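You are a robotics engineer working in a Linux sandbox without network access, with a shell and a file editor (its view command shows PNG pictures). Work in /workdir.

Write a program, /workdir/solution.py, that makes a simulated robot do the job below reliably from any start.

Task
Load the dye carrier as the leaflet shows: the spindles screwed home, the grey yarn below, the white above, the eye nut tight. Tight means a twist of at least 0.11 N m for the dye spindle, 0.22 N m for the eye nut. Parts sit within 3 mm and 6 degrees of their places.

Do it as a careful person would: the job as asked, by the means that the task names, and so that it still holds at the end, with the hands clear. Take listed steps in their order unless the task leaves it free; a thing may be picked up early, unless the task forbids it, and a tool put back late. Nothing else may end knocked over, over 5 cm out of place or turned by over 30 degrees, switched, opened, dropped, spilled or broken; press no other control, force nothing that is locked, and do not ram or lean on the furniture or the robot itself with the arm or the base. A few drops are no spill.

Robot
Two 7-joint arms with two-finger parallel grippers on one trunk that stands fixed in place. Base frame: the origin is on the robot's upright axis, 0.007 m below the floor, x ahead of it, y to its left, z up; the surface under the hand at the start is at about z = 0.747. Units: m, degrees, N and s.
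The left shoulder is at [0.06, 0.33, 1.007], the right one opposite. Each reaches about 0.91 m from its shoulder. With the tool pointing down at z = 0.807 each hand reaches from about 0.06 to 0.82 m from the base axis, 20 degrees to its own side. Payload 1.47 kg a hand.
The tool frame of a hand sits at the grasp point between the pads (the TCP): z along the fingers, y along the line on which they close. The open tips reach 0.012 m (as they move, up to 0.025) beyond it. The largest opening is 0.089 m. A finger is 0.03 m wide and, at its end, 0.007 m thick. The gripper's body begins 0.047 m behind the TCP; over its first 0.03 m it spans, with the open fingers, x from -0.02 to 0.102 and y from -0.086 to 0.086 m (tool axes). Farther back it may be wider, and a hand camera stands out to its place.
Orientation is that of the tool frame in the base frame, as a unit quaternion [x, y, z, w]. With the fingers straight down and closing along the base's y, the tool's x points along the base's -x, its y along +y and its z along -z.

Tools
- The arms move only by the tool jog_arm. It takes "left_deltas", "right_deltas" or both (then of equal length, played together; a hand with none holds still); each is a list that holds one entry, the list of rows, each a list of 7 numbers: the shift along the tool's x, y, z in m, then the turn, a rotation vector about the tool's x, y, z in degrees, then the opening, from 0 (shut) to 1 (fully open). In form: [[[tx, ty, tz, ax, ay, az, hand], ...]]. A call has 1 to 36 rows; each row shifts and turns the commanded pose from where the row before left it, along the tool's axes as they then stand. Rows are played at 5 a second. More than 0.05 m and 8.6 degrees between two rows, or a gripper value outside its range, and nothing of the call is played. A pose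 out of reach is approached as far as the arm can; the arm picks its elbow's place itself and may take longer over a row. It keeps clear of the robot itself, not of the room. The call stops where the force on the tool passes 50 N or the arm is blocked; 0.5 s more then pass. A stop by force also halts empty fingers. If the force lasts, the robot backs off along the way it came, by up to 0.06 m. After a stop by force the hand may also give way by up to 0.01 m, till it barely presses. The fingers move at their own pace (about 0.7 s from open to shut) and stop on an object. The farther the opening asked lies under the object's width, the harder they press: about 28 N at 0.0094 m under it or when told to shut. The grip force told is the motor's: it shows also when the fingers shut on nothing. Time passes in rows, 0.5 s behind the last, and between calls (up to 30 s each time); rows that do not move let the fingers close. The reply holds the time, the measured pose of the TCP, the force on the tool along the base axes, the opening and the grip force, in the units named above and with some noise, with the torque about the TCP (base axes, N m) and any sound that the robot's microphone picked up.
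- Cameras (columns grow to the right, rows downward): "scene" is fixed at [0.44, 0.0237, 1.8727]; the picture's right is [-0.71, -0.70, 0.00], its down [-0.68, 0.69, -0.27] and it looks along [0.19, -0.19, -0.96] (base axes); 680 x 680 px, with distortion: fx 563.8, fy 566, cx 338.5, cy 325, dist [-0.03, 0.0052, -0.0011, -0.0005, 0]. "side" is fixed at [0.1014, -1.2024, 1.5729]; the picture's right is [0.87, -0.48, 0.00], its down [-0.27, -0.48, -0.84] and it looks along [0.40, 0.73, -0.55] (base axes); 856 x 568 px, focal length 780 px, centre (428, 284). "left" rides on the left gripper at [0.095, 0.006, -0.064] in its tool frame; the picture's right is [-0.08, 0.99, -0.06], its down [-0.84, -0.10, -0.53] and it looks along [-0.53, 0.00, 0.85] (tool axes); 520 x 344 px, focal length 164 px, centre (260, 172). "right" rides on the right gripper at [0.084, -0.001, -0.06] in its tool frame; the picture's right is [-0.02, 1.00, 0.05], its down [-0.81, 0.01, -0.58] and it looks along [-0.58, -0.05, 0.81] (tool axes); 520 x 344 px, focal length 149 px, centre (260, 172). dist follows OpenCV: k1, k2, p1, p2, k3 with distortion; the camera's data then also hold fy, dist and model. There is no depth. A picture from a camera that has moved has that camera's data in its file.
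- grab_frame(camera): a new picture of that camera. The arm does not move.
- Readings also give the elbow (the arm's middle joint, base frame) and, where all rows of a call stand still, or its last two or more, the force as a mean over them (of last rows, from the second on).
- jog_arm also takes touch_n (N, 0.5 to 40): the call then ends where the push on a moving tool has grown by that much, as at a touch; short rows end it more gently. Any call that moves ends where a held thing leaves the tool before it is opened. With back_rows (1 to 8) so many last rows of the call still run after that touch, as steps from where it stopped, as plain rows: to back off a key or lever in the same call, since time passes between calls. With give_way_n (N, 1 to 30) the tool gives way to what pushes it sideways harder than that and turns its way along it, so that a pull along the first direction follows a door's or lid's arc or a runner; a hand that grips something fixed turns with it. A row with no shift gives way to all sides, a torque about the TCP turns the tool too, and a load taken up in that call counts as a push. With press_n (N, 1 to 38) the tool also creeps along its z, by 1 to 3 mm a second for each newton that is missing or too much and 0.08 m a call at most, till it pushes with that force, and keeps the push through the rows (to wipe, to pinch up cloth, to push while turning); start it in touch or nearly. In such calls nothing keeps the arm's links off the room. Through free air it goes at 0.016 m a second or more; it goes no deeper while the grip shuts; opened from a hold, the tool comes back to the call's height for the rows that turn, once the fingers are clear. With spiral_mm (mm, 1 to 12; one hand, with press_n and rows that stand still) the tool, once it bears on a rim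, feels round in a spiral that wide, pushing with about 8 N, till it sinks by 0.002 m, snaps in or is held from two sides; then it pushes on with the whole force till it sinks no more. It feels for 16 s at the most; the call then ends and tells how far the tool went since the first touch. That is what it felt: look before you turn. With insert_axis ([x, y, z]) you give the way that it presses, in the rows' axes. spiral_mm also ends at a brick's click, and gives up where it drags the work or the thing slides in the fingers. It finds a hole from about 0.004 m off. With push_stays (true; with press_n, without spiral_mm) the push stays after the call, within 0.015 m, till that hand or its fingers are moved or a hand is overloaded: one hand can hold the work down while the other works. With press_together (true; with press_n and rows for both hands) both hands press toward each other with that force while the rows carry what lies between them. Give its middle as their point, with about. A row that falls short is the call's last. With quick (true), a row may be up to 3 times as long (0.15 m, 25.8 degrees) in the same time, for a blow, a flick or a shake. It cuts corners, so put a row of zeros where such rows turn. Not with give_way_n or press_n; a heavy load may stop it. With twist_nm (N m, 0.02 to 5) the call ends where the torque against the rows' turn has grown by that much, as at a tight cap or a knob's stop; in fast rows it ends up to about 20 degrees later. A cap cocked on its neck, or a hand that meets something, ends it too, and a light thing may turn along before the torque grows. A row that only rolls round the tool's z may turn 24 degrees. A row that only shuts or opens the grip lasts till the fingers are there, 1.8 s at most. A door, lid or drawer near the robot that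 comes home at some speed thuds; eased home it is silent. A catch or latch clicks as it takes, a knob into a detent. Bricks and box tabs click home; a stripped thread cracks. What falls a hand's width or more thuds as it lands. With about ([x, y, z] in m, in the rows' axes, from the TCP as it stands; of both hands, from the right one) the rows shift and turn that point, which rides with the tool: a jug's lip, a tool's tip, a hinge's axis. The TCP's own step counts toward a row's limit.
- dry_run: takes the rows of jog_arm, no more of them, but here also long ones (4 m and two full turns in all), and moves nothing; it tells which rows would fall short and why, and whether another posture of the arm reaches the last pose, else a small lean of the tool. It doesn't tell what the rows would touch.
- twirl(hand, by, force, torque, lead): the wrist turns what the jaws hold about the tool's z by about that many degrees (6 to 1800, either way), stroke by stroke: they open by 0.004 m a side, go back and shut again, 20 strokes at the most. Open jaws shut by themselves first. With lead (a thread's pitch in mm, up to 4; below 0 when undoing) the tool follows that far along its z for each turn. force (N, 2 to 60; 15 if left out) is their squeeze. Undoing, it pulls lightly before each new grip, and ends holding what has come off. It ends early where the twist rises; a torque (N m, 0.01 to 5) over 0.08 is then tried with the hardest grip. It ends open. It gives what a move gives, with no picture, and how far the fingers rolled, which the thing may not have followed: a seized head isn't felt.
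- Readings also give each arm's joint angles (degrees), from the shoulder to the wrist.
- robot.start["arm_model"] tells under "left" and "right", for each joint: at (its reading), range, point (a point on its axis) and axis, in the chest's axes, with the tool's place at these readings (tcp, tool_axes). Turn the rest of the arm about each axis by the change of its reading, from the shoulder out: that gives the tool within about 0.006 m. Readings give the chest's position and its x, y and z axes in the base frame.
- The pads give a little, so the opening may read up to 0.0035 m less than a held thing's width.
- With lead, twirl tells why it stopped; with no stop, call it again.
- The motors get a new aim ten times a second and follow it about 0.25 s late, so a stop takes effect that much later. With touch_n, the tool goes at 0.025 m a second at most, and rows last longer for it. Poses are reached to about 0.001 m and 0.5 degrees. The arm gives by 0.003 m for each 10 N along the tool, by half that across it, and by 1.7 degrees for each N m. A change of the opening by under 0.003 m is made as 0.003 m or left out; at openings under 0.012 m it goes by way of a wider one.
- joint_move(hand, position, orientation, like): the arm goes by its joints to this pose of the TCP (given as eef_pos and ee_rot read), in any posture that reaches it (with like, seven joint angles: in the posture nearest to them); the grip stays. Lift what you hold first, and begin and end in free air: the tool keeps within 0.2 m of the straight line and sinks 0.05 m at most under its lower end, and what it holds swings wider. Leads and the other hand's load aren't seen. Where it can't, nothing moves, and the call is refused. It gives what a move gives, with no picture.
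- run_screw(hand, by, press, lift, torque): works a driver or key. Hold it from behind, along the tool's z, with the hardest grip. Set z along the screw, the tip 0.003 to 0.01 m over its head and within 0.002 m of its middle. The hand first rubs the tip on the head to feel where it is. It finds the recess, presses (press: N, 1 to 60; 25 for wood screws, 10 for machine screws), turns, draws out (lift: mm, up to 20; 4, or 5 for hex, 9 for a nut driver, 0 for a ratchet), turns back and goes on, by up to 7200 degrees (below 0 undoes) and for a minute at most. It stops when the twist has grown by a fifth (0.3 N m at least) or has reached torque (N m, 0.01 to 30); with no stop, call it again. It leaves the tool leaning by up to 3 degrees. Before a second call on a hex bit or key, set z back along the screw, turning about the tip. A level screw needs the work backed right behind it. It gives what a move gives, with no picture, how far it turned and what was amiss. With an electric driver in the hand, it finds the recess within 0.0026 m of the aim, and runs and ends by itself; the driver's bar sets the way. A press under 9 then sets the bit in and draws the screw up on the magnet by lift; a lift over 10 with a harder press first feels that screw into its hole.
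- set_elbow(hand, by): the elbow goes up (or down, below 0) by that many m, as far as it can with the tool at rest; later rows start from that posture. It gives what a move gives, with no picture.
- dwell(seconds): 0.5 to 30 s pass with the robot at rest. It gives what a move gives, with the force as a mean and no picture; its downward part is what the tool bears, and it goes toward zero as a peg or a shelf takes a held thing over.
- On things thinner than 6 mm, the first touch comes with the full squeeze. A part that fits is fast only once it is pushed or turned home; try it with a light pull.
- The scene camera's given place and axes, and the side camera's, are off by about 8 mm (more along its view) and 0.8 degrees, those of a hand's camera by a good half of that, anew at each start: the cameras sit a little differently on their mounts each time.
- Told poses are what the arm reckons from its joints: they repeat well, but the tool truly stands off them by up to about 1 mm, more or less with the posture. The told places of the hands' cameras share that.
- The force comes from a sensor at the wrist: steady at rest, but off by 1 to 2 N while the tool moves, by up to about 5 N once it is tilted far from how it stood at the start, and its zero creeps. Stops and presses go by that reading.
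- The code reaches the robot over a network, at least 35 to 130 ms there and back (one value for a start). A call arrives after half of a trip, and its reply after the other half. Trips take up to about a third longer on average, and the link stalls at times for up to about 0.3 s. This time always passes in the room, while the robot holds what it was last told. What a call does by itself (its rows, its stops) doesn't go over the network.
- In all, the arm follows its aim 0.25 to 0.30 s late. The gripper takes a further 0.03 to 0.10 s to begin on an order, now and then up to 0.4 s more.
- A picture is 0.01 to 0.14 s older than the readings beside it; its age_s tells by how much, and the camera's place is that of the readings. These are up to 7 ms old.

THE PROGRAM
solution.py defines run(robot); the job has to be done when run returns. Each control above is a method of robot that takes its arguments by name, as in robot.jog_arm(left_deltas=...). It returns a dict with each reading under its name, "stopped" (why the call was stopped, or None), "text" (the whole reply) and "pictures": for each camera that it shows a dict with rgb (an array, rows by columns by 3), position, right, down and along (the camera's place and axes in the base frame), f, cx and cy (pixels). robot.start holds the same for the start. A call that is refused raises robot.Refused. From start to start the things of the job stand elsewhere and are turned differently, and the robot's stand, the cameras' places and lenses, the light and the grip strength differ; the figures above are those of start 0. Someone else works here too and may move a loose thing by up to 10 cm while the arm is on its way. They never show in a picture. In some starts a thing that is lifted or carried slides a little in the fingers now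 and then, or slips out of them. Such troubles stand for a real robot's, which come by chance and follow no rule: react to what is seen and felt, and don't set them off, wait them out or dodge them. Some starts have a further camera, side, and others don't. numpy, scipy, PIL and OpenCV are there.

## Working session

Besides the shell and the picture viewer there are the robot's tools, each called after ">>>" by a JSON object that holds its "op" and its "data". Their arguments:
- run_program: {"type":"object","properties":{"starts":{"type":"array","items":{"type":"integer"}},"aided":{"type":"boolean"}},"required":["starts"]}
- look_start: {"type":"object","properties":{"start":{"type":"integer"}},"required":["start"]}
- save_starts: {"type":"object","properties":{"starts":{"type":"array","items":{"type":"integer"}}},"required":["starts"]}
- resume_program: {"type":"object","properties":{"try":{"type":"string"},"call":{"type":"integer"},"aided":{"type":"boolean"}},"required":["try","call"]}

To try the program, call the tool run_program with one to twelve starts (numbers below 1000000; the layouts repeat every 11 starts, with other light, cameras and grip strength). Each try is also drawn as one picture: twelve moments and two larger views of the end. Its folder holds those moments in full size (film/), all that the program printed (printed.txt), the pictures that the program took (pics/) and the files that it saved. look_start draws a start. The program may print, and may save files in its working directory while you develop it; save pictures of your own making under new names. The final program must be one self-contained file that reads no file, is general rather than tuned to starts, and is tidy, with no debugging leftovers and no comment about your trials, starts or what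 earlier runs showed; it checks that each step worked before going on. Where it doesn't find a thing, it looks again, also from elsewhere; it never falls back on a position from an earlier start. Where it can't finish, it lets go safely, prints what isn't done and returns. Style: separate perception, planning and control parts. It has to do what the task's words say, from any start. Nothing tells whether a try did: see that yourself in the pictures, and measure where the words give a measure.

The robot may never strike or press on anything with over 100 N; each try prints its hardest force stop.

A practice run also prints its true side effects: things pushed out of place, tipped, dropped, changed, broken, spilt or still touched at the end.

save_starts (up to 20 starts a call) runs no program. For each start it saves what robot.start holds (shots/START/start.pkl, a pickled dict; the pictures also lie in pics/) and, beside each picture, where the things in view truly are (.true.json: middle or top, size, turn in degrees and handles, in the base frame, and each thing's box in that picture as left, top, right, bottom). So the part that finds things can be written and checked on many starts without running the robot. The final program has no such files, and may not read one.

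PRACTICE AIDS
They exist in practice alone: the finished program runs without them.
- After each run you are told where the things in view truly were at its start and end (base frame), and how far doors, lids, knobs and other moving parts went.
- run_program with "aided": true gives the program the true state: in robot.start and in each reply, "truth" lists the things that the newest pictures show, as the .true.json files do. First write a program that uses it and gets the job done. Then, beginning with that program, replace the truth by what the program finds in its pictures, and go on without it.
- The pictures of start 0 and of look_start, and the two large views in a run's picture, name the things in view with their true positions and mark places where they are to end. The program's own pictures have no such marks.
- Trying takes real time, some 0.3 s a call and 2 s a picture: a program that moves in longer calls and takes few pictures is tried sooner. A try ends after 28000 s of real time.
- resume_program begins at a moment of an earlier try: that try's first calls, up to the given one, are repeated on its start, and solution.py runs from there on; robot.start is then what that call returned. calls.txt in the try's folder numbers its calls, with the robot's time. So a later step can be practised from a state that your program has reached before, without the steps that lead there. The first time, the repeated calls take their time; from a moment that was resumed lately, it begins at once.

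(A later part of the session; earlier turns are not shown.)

>>> {"op": "run_program", "data": {"starts": [44,45,46,47,48,49,50,51,52,53,54,55], "aided": true}}

```text
start 44: the program ran to its end; ended at 1557 s after 876 calls; force stops 0; side effects: none; picture: runs/034_start44/film.png
truly, at the start (base frame, m): carrier base middle [0.716, -0.155, 0.836], turned 36.0 degrees; grey trial package middle [0.55, 0.154, 0.77], turned 141.0 degrees; white trial package middle [0.756, -0.358, 0.77], turned 83.0 degrees; package spacer middle [0.635, -0.406, 0.751], turned 79.0 degrees; sealing cone middle [0.476, -0.366, 0.753], turned -107.0 degrees; grey trial package middle [0.473, 0.287, 0.77], turned 71.0 degrees; white trial package middle [0.563, -0.471, 0.77], turned -132.0 degrees; package spacer middle [0.554, 0.27, 0.751], turned -117.0 degrees; sealing cone middle [0.842, 0.182, 0.753], turned 169.0 degrees; grey trial package middle [0.717, 0.186, 0.77], turned 60.0 degrees; white trial package middle [0.638, -0.574, 0.77], turned 92.0 degrees; package spacer middle [0.505, -0.211, 0.751], turned -65.0 degrees; sealing cone middle [0.867, -0.515, 0.753], turned -155.0 degrees; star plate middle [0.77, -0.483, 0.763], turned -75.0 degrees; thick washer middle [0.633, 0.3, 0.751], turned 169.0 degrees; dye spindle middle [0.814, 0.245, 0.759], turned 74.0 degrees
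truly, at the end (base frame, m): carrier base middle [0.484, -0.072, 0.836], turned 44.0 degrees; grey trial package middle [0.442, -0.028, 0.807], turned 146.0 degrees; white trial package middle [0.468, -0.131, 0.862], turned 113.0 degrees; package spacer middle [0.442, -0.028, 0.834], turned -171.0 degrees; sealing cone middle [0.543, -0.057, 0.891], turned -113.0 degrees; grey trial package middle [0.545, -0.057, 0.807], turned 55.0 degrees; white trial package middle [0.543, -0.057, 0.862], turned -128.0 degrees; package spacer middle [0.543, -0.057, 0.834], turned -120.0 degrees; sealing cone middle [0.467, -0.131, 0.891], turned 113.0 degrees; grey trial package middle [0.467, -0.13, 0.807], turned -6.0 degrees; white trial package middle [0.442, -0.028, 0.862], turned 96.0 degrees; package spacer middle [0.466, -0.131, 0.834], turned -101.0 degrees; sealing cone middle [0.442, -0.028, 0.891], turned -50.0 degrees; star plate middle [0.5, -0.068, 0.901], turned -77.0 degrees; thick washer middle [0.484, -0.073, 0.907], turned 92.0 degrees; dye spindle middle [0.442, -0.028, 0.837], turned -171.0 degrees
Trouble: the right hand shut to 0 mm, not on 18 mm.
Trouble: the eye nut slipped out of the right hand.
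The carrier is loaded.

start 45: the program ran to its end; ended at 1583 s after 916 calls; force stops 0; side effects: none; picture: runs/034_start45/film.png
truly, at the start (base frame, m): carrier base middle [0.679, 0.078, 0.832], turned -87.0 degrees; grey trial package middle [0.857, 0.155, 0.769], turned 122.0 degrees; white trial package middle [0.606, -0.154, 0.769], turned 158.0 degrees; package spacer middle [0.762, -0.087, 0.751], turned 91.0 degrees; sealing cone middle [0.564, -0.11, 0.753], turned 33.0 degrees; grey trial package middle [0.469, -0.014, 0.769], turned 55.0 degrees; white trial package middle [0.542, 0.464, 0.769], turned 20.0 degrees; package spacer middle [0.667, 0.449, 0.751], turned -115.0 degrees; sealing cone middle [0.507, 0.249, 0.753], turned -17.0 degrees; grey trial package middle [0.859, 0.005, 0.769], turned 30.0 degrees; white trial package middle [0.758, 0.445, 0.769], turned 83.0 degrees; package spacer middle [0.745, -0.369, 0.751], turned 69.0 degrees; sealing cone middle [0.608, -0.296, 0.753], turned 32.0 degrees; star plate middle [0.746, -0.316, 0.764], turned -111.0 degrees; thick washer middle [0.685, 0.562, 0.751], turned 177.0 degrees; dye spindle middle [0.636, 0.446, 0.763], turned 127.0 degrees
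truly, at the end (base frame, m): carrier base middle [0.447, 0.107, 0.832], turned -83.0 degrees; grey trial package middle [0.412, 0.153, 0.805], turned -126.0 degrees; white trial package middle [0.504, 0.114, 0.857], turned 153.0 degrees; package spacer middle [0.424, 0.053, 0.831], turned 108.0 degrees; sealing cone middle [0.424, 0.054, 0.884], turned 70.0 degrees; grey trial package middle [0.505, 0.114, 0.805], turned 80.0 degrees; white trial package middle [0.412, 0.153, 0.857], turned -13.0 degrees; package spacer middle [0.505, 0.113, 0.831], turned -141.0 degrees; sealing cone middle [0.504, 0.114, 0.884], turned -20.0 degrees; grey trial package middle [0.423, 0.053, 0.805], turned -157.0 degrees; white trial package middle [0.424, 0.053, 0.857], turned 110.0 degrees; package spacer middle [0.412, 0.153, 0.831], turned 162.0 degrees; sealing cone middle [0.412, 0.153, 0.884], turned 129.0 degrees; star plate middle [0.462, 0.109, 0.894], turned -84.0 degrees; thick washer middle [0.447, 0.106, 0.9], turned 173.0 degrees; dye spindle middle [0.424, 0.053, 0.833], turned -20.0 degrees
Trouble: the right hand shut to 27 mm, not on 17 mm.
Trouble: the right hand shut to 27 mm, not on 17 mm.
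The carrier is loaded.

start 46: the program ran to its end; ended at 1641 s after 907 calls; force stops 0; side effects: none; picture: runs/034_start46/film.png
truly, at the start (base frame, m): carrier base middle [0.668, -0.059, 0.829], turned 40.0 degrees; grey trial package middle [0.475, -0.112, 0.763], turned 152.0 degrees; white trial package middle [0.582, -0.36, 0.763], turned -121.0 degrees; package spacer middle [0.488, 0.248, 0.745], turned -176.0 degrees; sealing cone middle [0.7, -0.324, 0.747], turned 82.0 degrees; grey trial package middle [0.593, 0.431, 0.763], turned -102.0 degrees; white trial package middle [0.732, 0.309, 0.763], turned -5.0 degrees; package spacer middle [0.801, 0.171, 0.745], turned -179.0 degrees; sealing cone middle [0.477, -0.212, 0.747], turned -94.0 degrees; grey trial package middle [0.813, 0.384, 0.763], turned -158.0 degrees; white trial package middle [0.662, -0.236, 0.763], turned -19.0 degrees; package spacer middle [0.59, 0.256, 0.745], turned -55.0 degrees; sealing cone middle [0.698, -0.387, 0.747], turned -116.0 degrees; star plate middle [0.812, -0.4, 0.757], turned -92.0 degrees; thick washer middle [0.565, -0.194, 0.745], turned 108.0 degrees; dye spindle middle [0.846, -0.055, 0.753], turned -8.0 degrees
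truly, at the end (base frame, m): carrier base middle [0.544, -0.013, 0.829], turned 40.0 degrees; grey trial package middle [0.605, -0.002, 0.801], turned 111.0 degrees; white trial package middle [0.505, 0.033, 0.854], turned -31.0 degrees; package spacer middle [0.605, -0.003, 0.828], turned -136.0 degrees; sealing cone middle [0.524, -0.07, 0.883], turned 112.0 degrees; grey trial package middle [0.506, 0.033, 0.801], turned -30.0 degrees; white trial package middle [0.604, -0.003, 0.854], turned -6.0 degrees; package spacer middle [0.523, -0.07, 0.828], turned 113.0 degrees; sealing cone middle [0.604, -0.003, 0.883], turned -68.0 degrees; grey trial package middle [0.523, -0.071, 0.801], turned 107.0 degrees; white trial package middle [0.524, -0.07, 0.854], turned 1.0 degrees; package spacer middle [0.505, 0.034, 0.828], turned 55.0 degrees; sealing cone middle [0.506, 0.034, 0.883], turned -107.0 degrees; star plate middle [0.56, -0.011, 0.893], turned -80.0 degrees; thick washer middle [0.545, -0.013, 0.9], turned 117.0 degrees; dye spindle middle [0.505, 0.034, 0.83], turned 124.0 degrees
Trouble: the left hand shut to 38 mm, not on 53 mm.
The carrier is loaded.

start 47: the program ran to its end; ended at 1553 s after 845 calls; force stops 0; side effects: none; picture: runs/034_start47/film.png
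truly, at the start (base frame, m): carrier base middle [0.65, 0.069, 0.822], turned -84.0 degrees; grey trial package middle [0.796, 0.371, 0.757], turned 17.0 degrees; white trial package middle [0.67, -0.073, 0.757], turned -1.0 degrees; package spacer middle [0.541, 0.46, 0.74], turned -104.0 degrees; sealing cone middle [0.532, -0.136, 0.742], turned -12.0 degrees; grey trial package middle [0.742, -0.112, 0.757], turned 103.0 degrees; white trial package middle [0.782, 0.072, 0.757], turned -146.0 degrees; package spacer middle [0.546, -0.054, 0.74], turned -77.0 degrees; sealing cone middle [0.615, -0.341, 0.742], turned -57.0 degrees; grey trial package middle [0.427, 0.221, 0.757], turned 167.0 degrees; white trial package middle [0.503, 0.277, 0.757], turned 145.0 degrees; package spacer middle [0.779, 0.161, 0.74], turned -62.0 degrees; sealing cone middle [0.642, -0.453, 0.742], turned -26.0 degrees; star plate middle [0.753, -0.323, 0.752], turned -83.0 degrees; thick washer middle [0.596, 0.325, 0.739], turned 109.0 degrees; dye spindle middle [0.584, 0.464, 0.747], turned -166.0 degrees
truly, at the end (base frame, m): carrier base middle [0.536, 0.008, 0.822], turned -84.0 degrees; grey trial package middle [0.512, -0.047, 0.794], turned -78.0 degrees; white trial package middle [0.502, 0.056, 0.846], turned -25.0 degrees; package spacer middle [0.595, 0.014, 0.82], turned -149.0 degrees; sealing cone middle [0.595, 0.013, 0.875], turned 34.0 degrees; grey trial package middle [0.595, 0.013, 0.794], turned 117.0 degrees; white trial package middle [0.512, -0.046, 0.846], turned 153.0 degrees; package spacer middle [0.502, 0.055, 0.82], turned -1.0 degrees; sealing cone middle [0.502, 0.055, 0.875], turned 29.0 degrees; grey trial package middle [0.501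, 0.056, 0.794], turned -67.0 degrees; white trial package middle [0.595, 0.014, 0.846], turned 121.0 degrees; package spacer middle [0.511, -0.046, 0.82], turned -129.0 degrees; sealing cone middle [0.512, -0.046, 0.875], turned 60.0 degrees; star plate middle [0.551, 0.009, 0.884], turned -84.0 degrees; thick washer middle [0.536, 0.008, 0.89], turned 44.0 degrees; dye spindle middle [0.511, -0.046, 0.823], turned -162.0 degrees
Trouble: the right hand shut to 27 mm, not on 17 mm.
The carrier is loaded.

start 48: the program ran to its end; ended at 1795 s after 997 calls; force stops 0; side effects: none; picture: runs/034_start48/film.png
truly, at the start (base frame, m): carrier base middle [0.511, -0.063, 0.834], turned -97.0 degrees; grey trial package middle [0.724, 0.553, 0.77], turned -179.0 degrees; white trial package middle [0.35, -0.134, 0.77], turned -162.0 degrees; package spacer middle [0.521, -0.245, 0.753], turned 72.0 degrees; sealing cone middle [0.736, 0.429, 0.755], turned 51.0 degrees; grey trial package middle [0.356, -0.335, 0.77], turned 34.0 degrees; white trial package middle [0.556, 0.352, 0.77], turned -71.0 degrees; package spacer middle [0.542, 0.517, 0.753], turned 59.0 degrees; sealing cone middle [0.608, -0.218, 0.755], turned 108.0 degrees; grey trial package middle [0.728, 0.309, 0.77], turned 70.0 degrees; white trial package middle [0.723, -0.042, 0.77], turned 58.0 degrees; package spacer middle [0.721, -0.182, 0.753], turned -165.0 degrees; sealing cone middle [0.817, 0.068, 0.755], turned 18.0 degrees; star plate middle [0.714, -0.341, 0.765], turned -91.0 degrees; thick washer middle [0.886, 0.245, 0.752], turned 103.0 degrees; dye spindle middle [0.565, 0.118, 0.76], turned -77.0 degrees
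truly, at the end (base frame, m): carrier base middle [0.51, -0.063, 0.834], turned -97.0 degrees; grey trial package middle [0.568, -0.07, 0.807], turned 131.0 degrees; white trial package middle [0.487, -0.01, 0.859], turned -112.0 degrees; package spacer middle [0.487, -0.01, 0.833], turned 144.0 degrees; sealing cone middle [0.487, -0.01, 0.887], turned 14.0 degrees; grey trial package middle [0.487, -0.01, 0.807], turned 128.0 degrees; white trial package middle [0.475, -0.11, 0.859], turned 117.0 degrees; package spacer middle [0.568, -0.071, 0.833], turned 43.0 degrees; sealing cone middle [0.475, -0.11, 0.887], turned 141.0 degrees; grey trial package middle [0.474, -0.11, 0.807], turned -26.0 degrees; white trial package middle [0.568, -0.071, 0.859], turned 139.0 degrees; package spacer middle [0.475, -0.11, 0.833], turned 94.0 degrees; sealing cone middle [0.569, -0.071, 0.887], turned 31.0 degrees; star plate middle [0.525, -0.066, 0.896], turned -98.0 degrees; thick washer middle [0.51, -0.064, 0.902], turned 105.0 degrees; dye spindle middle [0.568, -0.071, 0.835], turned -73.0 degrees
Trouble: the left hand shut to 32 mm, not on 45 mm.
Trouble: the white package slipped out of the left hand.
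Trouble: the white package slipped out of the right hand.
Trouble: the white package doesn't go on.
Trouble: the white package slipped out of the left hand.
Trouble: the right hand shut to 27 mm, not on 17 mm.
Trouble: the right hand shut to 27 mm, not on 17 mm.
The carrier is loaded.

start 49: the program ran to its end; ended at 565 s after 383 calls; force stops 0; side effects: dc spindle1 is still touched; picture: runs/034_start49/film.png
truly, at the start (base frame, m): carrier base middle [0.643, 0.049, 0.831], turned -97.0 degrees; grey trial package middle [0.702, -0.172, 0.762], turned 40.0 degrees; white trial package middle [0.482, 0.293, 0.762], turned 132.0 degrees; package spacer middle [0.788, 0.097, 0.743], turned -161.0 degrees; sealing cone middle [0.822, -0.207, 0.745], turned 24.0 degrees; grey trial package middle [0.465, -0.051, 0.762], turned 122.0 degrees; white trial package middle [0.479, 0.157, 0.762], turned -78.0 degrees; package spacer middle [0.561, 0.303, 0.743], turned 68.0 degrees; sealing cone middle [0.526, -0.282, 0.745], turned -100.0 degrees; grey trial package middle [0.612, 0.367, 0.762], turned 158.0 degrees; white trial package middle [0.808, 0.218, 0.762], turned 121.0 degrees; package spacer middle [0.905, 0.336, 0.743], turned 123.0 degrees; sealing cone middle [0.734, 0.388, 0.745], turned 83.0 degrees; star plate middle [0.782, -0.353, 0.755], turned -94.0 degrees; thick washer middle [0.707, -0.258, 0.743], turned 158.0 degrees; dye spindle middle [0.69, 0.461, 0.751], turned -15.0 degrees
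truly, at the end (base frame, m): carrier base middle [0.569, 0.008, 0.831], turned -101.0 degrees; grey trial package middle [0.702, -0.172, 0.762], turned 40.0 degrees; white trial package middle [0.47, 0.281, 0.762], turned 96.0 degrees; package spacer middle [0.788, 0.097, 0.743], turned -161.0 degrees; sealing cone middle [0.822, -0.207, 0.745], turned 24.0 degrees; grey trial package middle [0.418, -0.246, 0.762], turned 100.0 degrees; white trial package middle [0.479, 0.157, 0.762], turned -78.0 degrees; package spacer middle [0.561, 0.303, 0.743], turned 68.0 degrees; sealing cone middle [0.526, -0.282, 0.745], turned -100.0 degrees; grey trial package middle [0.612, 0.35, 0.762], turned -174.0 degrees; white trial package middle [0.808, 0.218, 0.762], turned 121.0 degrees; package spacer middle [0.905, 0.336, 0.743], turned 123.0 degrees; sealing cone middle [0.734, 0.388, 0.745], turned 83.0 degrees; star plate middle [0.782, -0.353, 0.755], turned -94.0 degrees; thick washer middle [0.707, -0.258, 0.743], turned 158.0 degrees; dye spindle middle [0.69, 0.461, 0.751], turned -15.0 degrees
Trouble: the thread of the dye spindle didn't catch.
Trouble: there is no place for the dye spindle.
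Trouble: there is no place for the dye spindle.
Trouble: there is no place for the dye spindle.
Trouble: there is no place for the dye spindle.
Trouble: there is no place for the dye spindle.
Trouble: there is no place for the dye spindle.
Trouble: there is no place for the dye spindle.
Trouble: there is no place for the dye spindle.
Trouble: there is no place for the dye spindle.
Trouble: there is no place for the dye spindle.
Trouble: there is no place for the dye spindle.
Not done: spindle 1 started, spindle 1 screwed home, spindle 1 tight, spindle 2 started, spindle 2 screwed home, spindle 2 tight, spindle 3 started, spindle 3 screwed home, spindle 3 tight, grey package 1 on, grey package 2 on, grey package 3 on, package spacer 1 on, package spacer 2 on, package spacer 3 on, white package 1 on, white package 2 on, white package 3 on, sealing cone 1 on, sealing cone 2 on, sealing cone 3 on, star plate on, thick washer on, eye nut started, eye nut tight.

start 50: the program ran to its end; ended at 1490 s after 884 calls; force stops 0; side effects: none; picture: runs/034_start50/film.png
truly, at the start (base frame, m): carrier base middle [0.698, 0.161, 0.833], turned -173.0 degrees; grey trial package middle [0.734, -0.012, 0.764], turned 27.0 degrees; white trial package middle [0.535, 0.368, 0.764], turned -171.0 degrees; package spacer middle [0.495, 0.549, 0.745], turned 158.0 degrees; sealing cone middle [0.757, 0.471, 0.747], turned -71.0 degrees; grey trial package middle [0.594, -0.133, 0.764], turned 139.0 degrees; white trial package middle [0.452, -0.003, 0.764], turned 62.0 degrees; package spacer middle [0.824, 0.556, 0.745], turned -26.0 degrees; sealing cone middle [0.468, -0.289, 0.747], turned 135.0 degrees; grey trial package middle [0.305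, 0.434, 0.764], turned -99.0 degrees; white trial package middle [0.416, 0.407, 0.764], turned 16.0 degrees; package spacer middle [0.606, -0.027, 0.745], turned 110.0 degrees; sealing cone middle [0.532, -0.11, 0.747], turned -105.0 degrees; star plate middle [0.738, -0.296, 0.757], turned -76.0 degrees; thick washer middle [0.67, -0.233, 0.745], turned 161.0 degrees; dye spindle middle [0.496, 0.171, 0.753], turned -168.0 degrees
truly, at the end (base frame, m): carrier base middle [0.501, 0.078, 0.833], turned 177.0 degrees; grey trial package middle [0.498, 0.015, 0.803], turned -65.0 degrees; white trial package middle [0.449, 0.112, 0.859], turned -175.0 degrees; package spacer middle [0.448, 0.112, 0.831], turned -117.0 degrees; sealing cone middle [0.499, 0.014, 0.889], turned -174.0 degrees; grey trial package middle [0.557, 0.107, 0.803], turned 116.0 degrees; white trial package middle [0.498, 0.015, 0.859], turned 78.0 degrees; package spacer middle [0.498, 0.015, 0.831], turned -113.0 degrees; sealing cone middle [0.557, 0.107, 0.889], turned 112.0 degrees; grey trial package middle [0.448, 0.111, 0.803], turned -12.0 degrees; white trial package middle [0.557, 0.106, 0.859], turned 33.0 degrees; package spacer middle [0.558, 0.106, 0.831], turned 94.0 degrees; sealing cone middle [0.448, 0.112, 0.889], turned -117.0 degrees; star plate middle [0.516, 0.085, 0.9], turned -64.0 degrees; thick washer middle [0.501, 0.078, 0.906], turned -126.0 degrees; dye spindle middle [0.558, 0.106, 0.834], turned -4.0 degrees
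Trouble: the dye spindle slipped out of the left hand.
Trouble: the star plate slipped out of the right hand.
The carrier is loaded.

start 51: the program ran to its end; ended at 1590 s after 891 calls; force stops 0; side effects: none; picture: runs/034_start51/film.png
truly, at the start (base frame, m): carrier base middle [0.688, -0.105, 0.833], turned 65.0 degrees; grey trial package middle [0.799, -0.259, 0.769], turned 128.0 degrees; white trial package middle [0.471, 0.011, 0.769], turned -33.0 degrees; package spacer middle [0.703, -0.393, 0.751], turned 26.0 degrees; sealing cone middle [0.623, 0.273, 0.753], turned 116.0 degrees; grey trial package middle [0.786, 0.057, 0.769], turned -165.0 degrees; white trial package middle [0.574, -0.291, 0.769], turned 179.0 degrees; package spacer middle [0.44, -0.212, 0.751], turned 175.0 degrees; sealing cone middle [0.687, -0.54, 0.753], turned 141.0 degrees; grey trial package middle [0.586, -0.505, 0.769], turned 81.0 degrees; white trial package middle [0.514, 0.137, 0.769], turned -128.0 degrees; package spacer middle [0.757, 0.202, 0.751], turned -105.0 degrees; sealing cone middle [0.486, 0.321, 0.753], turned 146.0 degrees; star plate middle [0.763, -0.461, 0.763], turned -88.0 degrees; thick washer middle [0.542, -0.431, 0.75], turned 110.0 degrees; dye spindle middle [0.541, -0.122, 0.759], turned 162.0 degrees
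truly, at the end (base frame, m): carrier base middle [0.483, -0.07, 0.833], turned 61.0 degrees; grey trial package middle [0.484, -0.129, 0.806], turned 61.0 degrees; white trial package middle [0.431, -0.042, 0.858], turned -66.0 degrees; package spacer middle [0.485, -0.129, 0.832], turned -20.0 degrees; sealing cone middle [0.431, -0.042, 0.887], turned 107.0 degrees; grey trial package middle [0.432, -0.042, 0.806], turned 40.0 degrees; white trial package middle [0.534, -0.04, 0.858], turned -180.0 degrees; package spacer middle [0.534, -0.04, 0.832], turned -139.0 degrees; sealing cone middle [0.485, -0.13, 0.887], turned -138.0 degrees; grey trial package middle [0.534, -0.039, 0.806], turned 105.0 degrees; white trial package middle [0.485, -0.129, 0.858], turned 163.0 degrees; package spacer middle [0.432, -0.042, 0.832], turned 84.0 degrees; sealing cone middle [0.535, -0.04, 0.887], turned 137.0 degrees; star plate middle [0.496, -0.063, 0.897], turned -60.0 degrees; thick washer middle [0.484, -0.071, 0.903], turned 110.0 degrees; dye spindle middle [0.534, -0.04, 0.835], turned -127.0 degrees
The carrier is loaded.

start 52: the program ran to its end; ended at 1475 s after 902 calls; force stops 0; side effects: none; picture: runs/034_start52/film.png
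truly, at the start (base frame, m): carrier base middle [0.746, -0.149, 0.829], turned 71.0 degrees; grey trial package middle [0.72, 0.11, 0.758], turned 21.0 degrees; white trial package middle [0.505, 0.253, 0.758], turned -178.0 degrees; package spacer middle [0.622, -0.542, 0.739], turned -11.0 degrees; sealing cone middle [0.715, -0.313, 0.741], turned 105.0 degrees; grey trial package middle [0.52, -0.118, 0.758], turned -110.0 degrees; white trial package middle [0.448, -0.066, 0.758], turned -58.0 degrees; package spacer middle [0.722, 0.202, 0.739], turned 25.0 degrees; sealing cone middle [0.47, 0.148, 0.741], turned -61.0 degrees; grey trial package middle [0.566, -0.468, 0.758], turned 67.0 degrees; white trial package middle [0.622, -0.363, 0.758], turned 77.0 degrees; package spacer middle [0.557, -0.217, 0.739], turned -118.0 degrees; sealing cone middle [0.602, 0.089, 0.741], turned 86.0 degrees; star plate middle [0.803, -0.557, 0.751], turned -87.0 degrees; thick washer middle [0.714, -0.393, 0.738], turned -141.0 degrees; dye spindle middle [0.83, 0.171, 0.747], turned 177.0 degrees
truly, at the end (base frame, m): carrier base middle [0.442, -0.133, 0.829], turned 74.0 degrees; grey trial package middle [0.459, -0.196, 0.798], turned -42.0 degrees; white trial package middle [0.458, -0.196, 0.856], turned 79.0 degrees; package spacer middle [0.458, -0.196, 0.827], turned -37.0 degrees; sealing cone middle [0.458, -0.195, 0.887], turned 68.0 degrees; grey trial package middle [0.489, -0.088, 0.798], turned -114.0 degrees; white trial package middle [0.38, -0.114, 0.856], turned -40.0 degrees; package spacer middle [0.49, -0.088, 0.827], turned 50.0 degrees; sealing cone middle [0.489, -0.087, 0.887], turned -37.0 degrees; grey trial package middle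 [0.38, -0.113, 0.798], turned -141.0 degrees; white trial package middle [0.49, -0.088, 0.856], turned 140.0 degrees; package spacer middle [0.379, -0.114, 0.827], turned -1.0 degrees; sealing cone middle [0.38, -0.114, 0.887], turned 80.0 degrees; star plate middle [0.455, -0.121, 0.898], turned -47.0 degrees; thick washer middle [0.443, -0.132, 0.905], turned -110.0 degrees; dye spindle middle [0.38, -0.114, 0.83], turned 156.0 degrees
Trouble: the white package slipped out of the left hand.
The carrier is loaded.

start 53: the program ran to its end; ended at 1472 s after 862 calls; force stops 0; side effects: none; picture: runs/034_start53/film.png
truly, at the start (base frame, m): carrier base middle [0.637, -0.085, 0.816], turned -75.0 degrees; grey trial package middle [0.805, 0.264, 0.752], turned -21.0 degrees; white trial package middle [0.697, -0.233, 0.752], turned -94.0 degrees; package spacer middle [0.447, 0.105, 0.735], turned -43.0 degrees; sealing cone middle [0.892, -0.372, 0.737], turned 112.0 degrees; grey trial package middle [0.465, -0.095, 0.752], turned -25.0 degrees; white trial package middle [0.526, -0.483, 0.752], turned -120.0 degrees; package spacer middle [0.78, -0.35, 0.735], turned 153.0 degrees; sealing cone middle [0.719, 0.173, 0.737], turned 49.0 degrees; grey trial package middle [0.398, 0.014, 0.752], turned -35.0 degrees; white trial package middle [0.493, -0.019, 0.752], turned 35.0 degrees; package spacer middle [0.595, -0.296, 0.735], turned 173.0 degrees; sealing cone middle [0.626, 0.366, 0.737], turned 84.0 degrees; star plate middle [0.739, -0.509, 0.747], turned -99.0 degrees; thick washer middle [0.8, -0.265, 0.734], turned 62.0 degrees; dye spindle middle [0.5, 0.386, 0.742], turned -176.0 degrees
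truly, at the end (base frame, m): carrier base middle [0.484, -0.089, 0.816], turned -73.0 degrees; grey trial package middle [0.471, -0.147, 0.788], turned -89.0 degrees; white trial package middle [0.471, -0.147, 0.84], turned -38.0 degrees; package spacer middle [0.541, -0.073, 0.814], turned -29.0 degrees; sealing cone middle [0.47, -0.147, 0.868], turned 158.0 degrees; grey trial package middle [0.541, -0.073, 0.788], turned -54.0 degrees; white trial package middle [0.442, -0.049, 0.84], turned -103.0 degrees; package spacer middle [0.47, -0.146, 0.814], turned 93.0 degrees; sealing cone middle [0.442, -0.05, 0.868], turned -14.0 degrees; grey trial package middle [0.442, -0.05, 0.788], turned 92.0 degrees; white trial package middle [0.54, -0.073, 0.84], turned -23.0 degrees; package spacer middle [0.442, -0.049, 0.814], turned -82.0 degrees; sealing cone middle [0.54, -0.073, 0.868], turned 80.0 degrees; star plate middle [0.499, -0.085, 0.878], turned -74.0 degrees; thick washer middle [0.484, -0.09, 0.884], turned 58.0 degrees; dye spindle middle [0.541, -0.073, 0.817], turned -88.0 degrees
The carrier is loaded.

start 54: the program ran to its end; ended at 1429 s after 839 calls; force stops 0; side effects: none; picture: runs/034_start54/film.png
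truly, at the start (base frame, m): carrier base middle [0.741, -0.17, 0.828], turned -84.0 degrees; grey trial package middle [0.503, -0.425, 0.765], turned -167.0 degrees; white trial package middle [0.704, -0.305, 0.765], turned -124.0 degrees; package spacer middle [0.508, 0.172, 0.748], turned -96.0 degrees; sealing cone middle [0.403, -0.499, 0.75], turned 23.0 degrees; grey trial package middle [0.627, 0.176, 0.765], turned -79.0 degrees; white trial package middle [0.414, -0.134, 0.765], turned -19.0 degrees; package spacer middle [0.908, -0.343, 0.748], turned -101.0 degrees; sealing cone middle [0.51, -0.211, 0.75], turned -39.0 degrees; grey trial package middle [0.789, 0.035, 0.765], turned -81.0 degrees; white trial package middle [0.475, 0.075, 0.765], turned -103.0 degrees; package spacer middle [0.754, 0.168, 0.748], turned -21.0 degrees; sealing cone middle [0.395, 0.227, 0.75], turned -83.0 degrees; star plate middle [0.789, -0.441, 0.76], turned -91.0 degrees; thick washer middle [0.566, -0.074, 0.747], turned 36.0 degrees; dye spindle middle [0.868, 0.316, 0.755], turned -123.0 degrees
truly, at the end (base frame, m): carrier base middle [0.504, -0.05, 0.828], turned -75.0 degrees; grey trial package middle [0.561, -0.036, 0.801], turned -133.0 degrees; white trial package middle [0.488, -0.106, 0.853], turned -79.0 degrees; package spacer middle [0.561, -0.035, 0.827], turned -89.0 degrees; sealing cone middle [0.56, -0.035, 0.881], turned 78.0 degrees; grey trial package middle [0.463, -0.009, 0.801], turned -114.0 degrees; white trial package middle [0.56, -0.035, 0.853], turned 15.0 degrees; package spacer middle [0.488, -0.106, 0.827], turned -178.0 degrees; sealing cone middle [0.464, -0.009, 0.881], turned -24.0 degrees; grey trial package middle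 [0.489, -0.106, 0.801], turned -135.0 degrees; white trial package middle [0.464, -0.009, 0.853], turned -147.0 degrees; package spacer middle [0.464, -0.009, 0.827], turned 6.0 degrees; sealing cone middle [0.489, -0.106, 0.881], turned -178.0 degrees; star plate middle [0.519, -0.046, 0.89], turned -75.0 degrees; thick washer middle [0.504, -0.051, 0.896], turned 34.0 degrees; dye spindle middle [0.561, -0.035, 0.83], turned 102.0 degrees
The carrier is loaded.

start 55: the program ran to its end; ended at 1534 s after 855 calls; force stops 0; side effects: none; picture: runs/034_start55/film.png
truly, at the start (base frame, m): carrier base middle [0.716, -0.155, 0.836], turned 36.0 degrees; grey trial package middle [0.55, 0.154, 0.77], turned 141.0 degrees; white trial package middle [0.756, -0.358, 0.77], turned 83.0 degrees; package spacer middle [0.635, -0.406, 0.751], turned 79.0 degrees; sealing cone middle [0.476, -0.366, 0.753], turned -107.0 degrees; grey trial package middle [0.473, 0.287, 0.77], turned 71.0 degrees; white trial package middle [0.563, -0.471, 0.77], turned -132.0 degrees; package spacer middle [0.554, 0.27, 0.751], turned -117.0 degrees; sealing cone middle [0.842, 0.182, 0.753], turned 169.0 degrees; grey trial package middle [0.717, 0.186, 0.77], turned 60.0 degrees; white trial package middle [0.638, -0.574, 0.77], turned 92.0 degrees; package spacer middle [0.505, -0.211, 0.751], turned -65.0 degrees; sealing cone middle [0.867, -0.515, 0.753], turned -155.0 degrees; star plate middle [0.77, -0.483, 0.763], turned -75.0 degrees; thick washer middle [0.633, 0.3, 0.751], turned 169.0 degrees; dye spindle middle [0.814, 0.245, 0.759], turned 74.0 degrees
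truly, at the end (base frame, m): carrier base middle [0.48, -0.092, 0.836], turned 45.0 degrees; grey trial package middle [0.437, -0.048, 0.807], turned 137.0 degrees; white trial package middle [0.464, -0.151, 0.862], turned 117.0 degrees; package spacer middle [0.464, -0.151, 0.834], turned 13.0 degrees; sealing cone middle [0.539, -0.077, 0.891], turned -102.0 degrees; grey trial package middle [0.54, -0.078, 0.807], turned 99.0 degrees; white trial package middle [0.539, -0.078, 0.862], turned -58.0 degrees; package spacer middle [0.539, -0.077, 0.834], turned -119.0 degrees; sealing cone middle [0.437, -0.049, 0.891], turned 104.0 degrees; grey trial package middle [0.464, -0.151, 0.807], turned -6.0 degrees; white trial package middle [0.437, -0.049, 0.862], turned 107.0 degrees; package spacer middle [0.436, -0.049, 0.834], turned 25.0 degrees; sealing cone middle [0.464, -0.151, 0.891], turned -109.0 degrees; star plate middle [0.496, -0.088, 0.901], turned -76.0 degrees; thick washer middle [0.48, -0.093, 0.907], turned 163.0 degrees; dye spindle middle [0.437, -0.048, 0.837], turned 110.0 degrees
Trouble: the left hand fell short of its aim.
The carrier is loaded.
```

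```bash
cd /workdir; ./sm 34; cat tr tm t
```

```text
== 034_start44 CHECKPOINT 870 step 27 withdraw 
   700 (ck 676) 23 stack MISHAP the right hand shut to 0 mm, not on 18 mm
   764 (ck 755) 25 start_screw MISHAP the eye nut slipped out of the right hand
== 034_start45 CHECKPOINT 910 step 27 withdraw 
   722 (ck 715) 23 stack MISHAP the right hand shut to 27 mm, not on 17 mm
   737 (ck 715) 23 stack MISHAP the right hand shut to 27 mm, not on 17 mm
== 034_start46 CHECKPOINT 903 step 27 withdraw 
   458 (ck 450) 12 stack MISHAP the left hand shut to 38 mm, not on 53 mm
== 034_start47 CHECKPOINT 840 step 27 withdraw 
   690 (ck 680) 23 stack MISHAP the right hand shut to 27 mm, not on 17 mm
== 034_start48 CHECKPOINT 991 step 27 withdraw 
   404 (ck 396) 14 stack MISHAP the left hand shut to 32 mm, not on 45 mm
   484 (ck 475) 17 stack MISHAP the white package slipped out of the left hand
   498 (ck 475) 17 stack MISHAP the white package slipped out of the right hand
   613 (ck 523) 18 stack MISHAP the white package doesn't go on
   616 (ck 523) 18 stack MISHAP the white package slipped out of the left hand
   783 (ck 773) 23 stack MISHAP the right hand shut to 27 mm, not on 17 mm
   799 (ck 773) 23 stack MISHAP the right hand shut to 27 mm, not on 17 mm
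== 034_start49 CHECKPOINT 269 step 3 withdraw 
   174 (ck 82) 2 start_screw MISHAP the thread of the dye spindle didn't catch
   193 (ck 82) 2 start_screw MISHAP there is no place for the dye spindle
   212 (ck 82) 2 start_screw MISHAP there is no place for the dye spindle
   231 (ck 82) 2 start_screw MISHAP there is no place for the dye spindle
   250 (ck 82) 2 start_screw MISHAP there is no place for the dye spindle
   269 (ck 82) 2 start_screw MISHAP there is no place for the dye spindle
   288 (ck 269) 3 withdraw MISHAP there is no place for the dye spindle
   307 (ck 269) 3 withdraw MISHAP there is no place for the dye spindle
   326 (ck 269) 3 withdraw MISHAP there is no place for the dye spindle
   345 (ck 269) 3 withdraw MISHAP there is no place for the dye spindle
   364 (ck 269) 3 withdraw MISHAP there is no place for the dye spindle
   383 (ck 269) 3 withdraw MISHAP there is no place for the dye spindle
== 034_start50 CHECKPOINT 877 step 27 withdraw 
   202 (ck 194) 5 start_screw MISHAP the dye spindle slipped out of the left hand
   734 (ck 698) 23 stack MISHAP the star plate slipped out of the right hand
== 034_start51 CHECKPOINT 886 step 27 withdraw 
== 034_start52 CHECKPOINT 898 step 27 withdraw 
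   601 (ck 590) 18 stack MISHAP the white package slipped out of the left hand
== 034_start53 CHECKPOINT 857 step 27 withdraw 
== 034_start54 CHECKPOINT 835 step 27 withdraw 
== 034_start55 CHECKPOINT 851 step 27 withdraw 
   611 (ck 603) 21 stack MISHAP the left hand fell short of its aim
#!/bin/bash
# tr batch start from to
/workdir/t $1 $2 | awk -v a=$3 -v b=$4 '/^[0-9]/{c=$1} c>=a&&c<=b' | sed 's/ T [-0-9. ]* w / w /'
#!/bin/bash
# tm batch start from to : trace without travel
/workdir/tr $1 $2 $3 $4 | grep -v "swing\|joint_move\|withdraw\|look_from/open\|CHECKPOINT.*mishap\|SURVEY" | sed 's/ s=[0-9.]*//; s/ TRUE \[[-0-9., ]*\]$//' | cut -c1-165
#!/bin/bash
# t [batch [start]] : print trace of a run (default last)
if [ -n "$1" ]; then d=$(ls -d /workdir/runs/$(printf %03d $1)_start${2:-*}); else d=$(ls -d /workdir/runs/*/ | tail -1); fi
if grep -q "^SystemError" $d/trace.txt; then sed '/^Traceback/,$d' $d/trace.txt; else cat $d/trace.txt; fi | sed -e 's/carrier base//; s/z=\[-\?0.0, -\?0.0, 1.0\]//; s/persist\///; s/; the comman.*//; s/stopped in row/ST/; s/ (\(left\|right\) hand)//' | cut -c1-190
```

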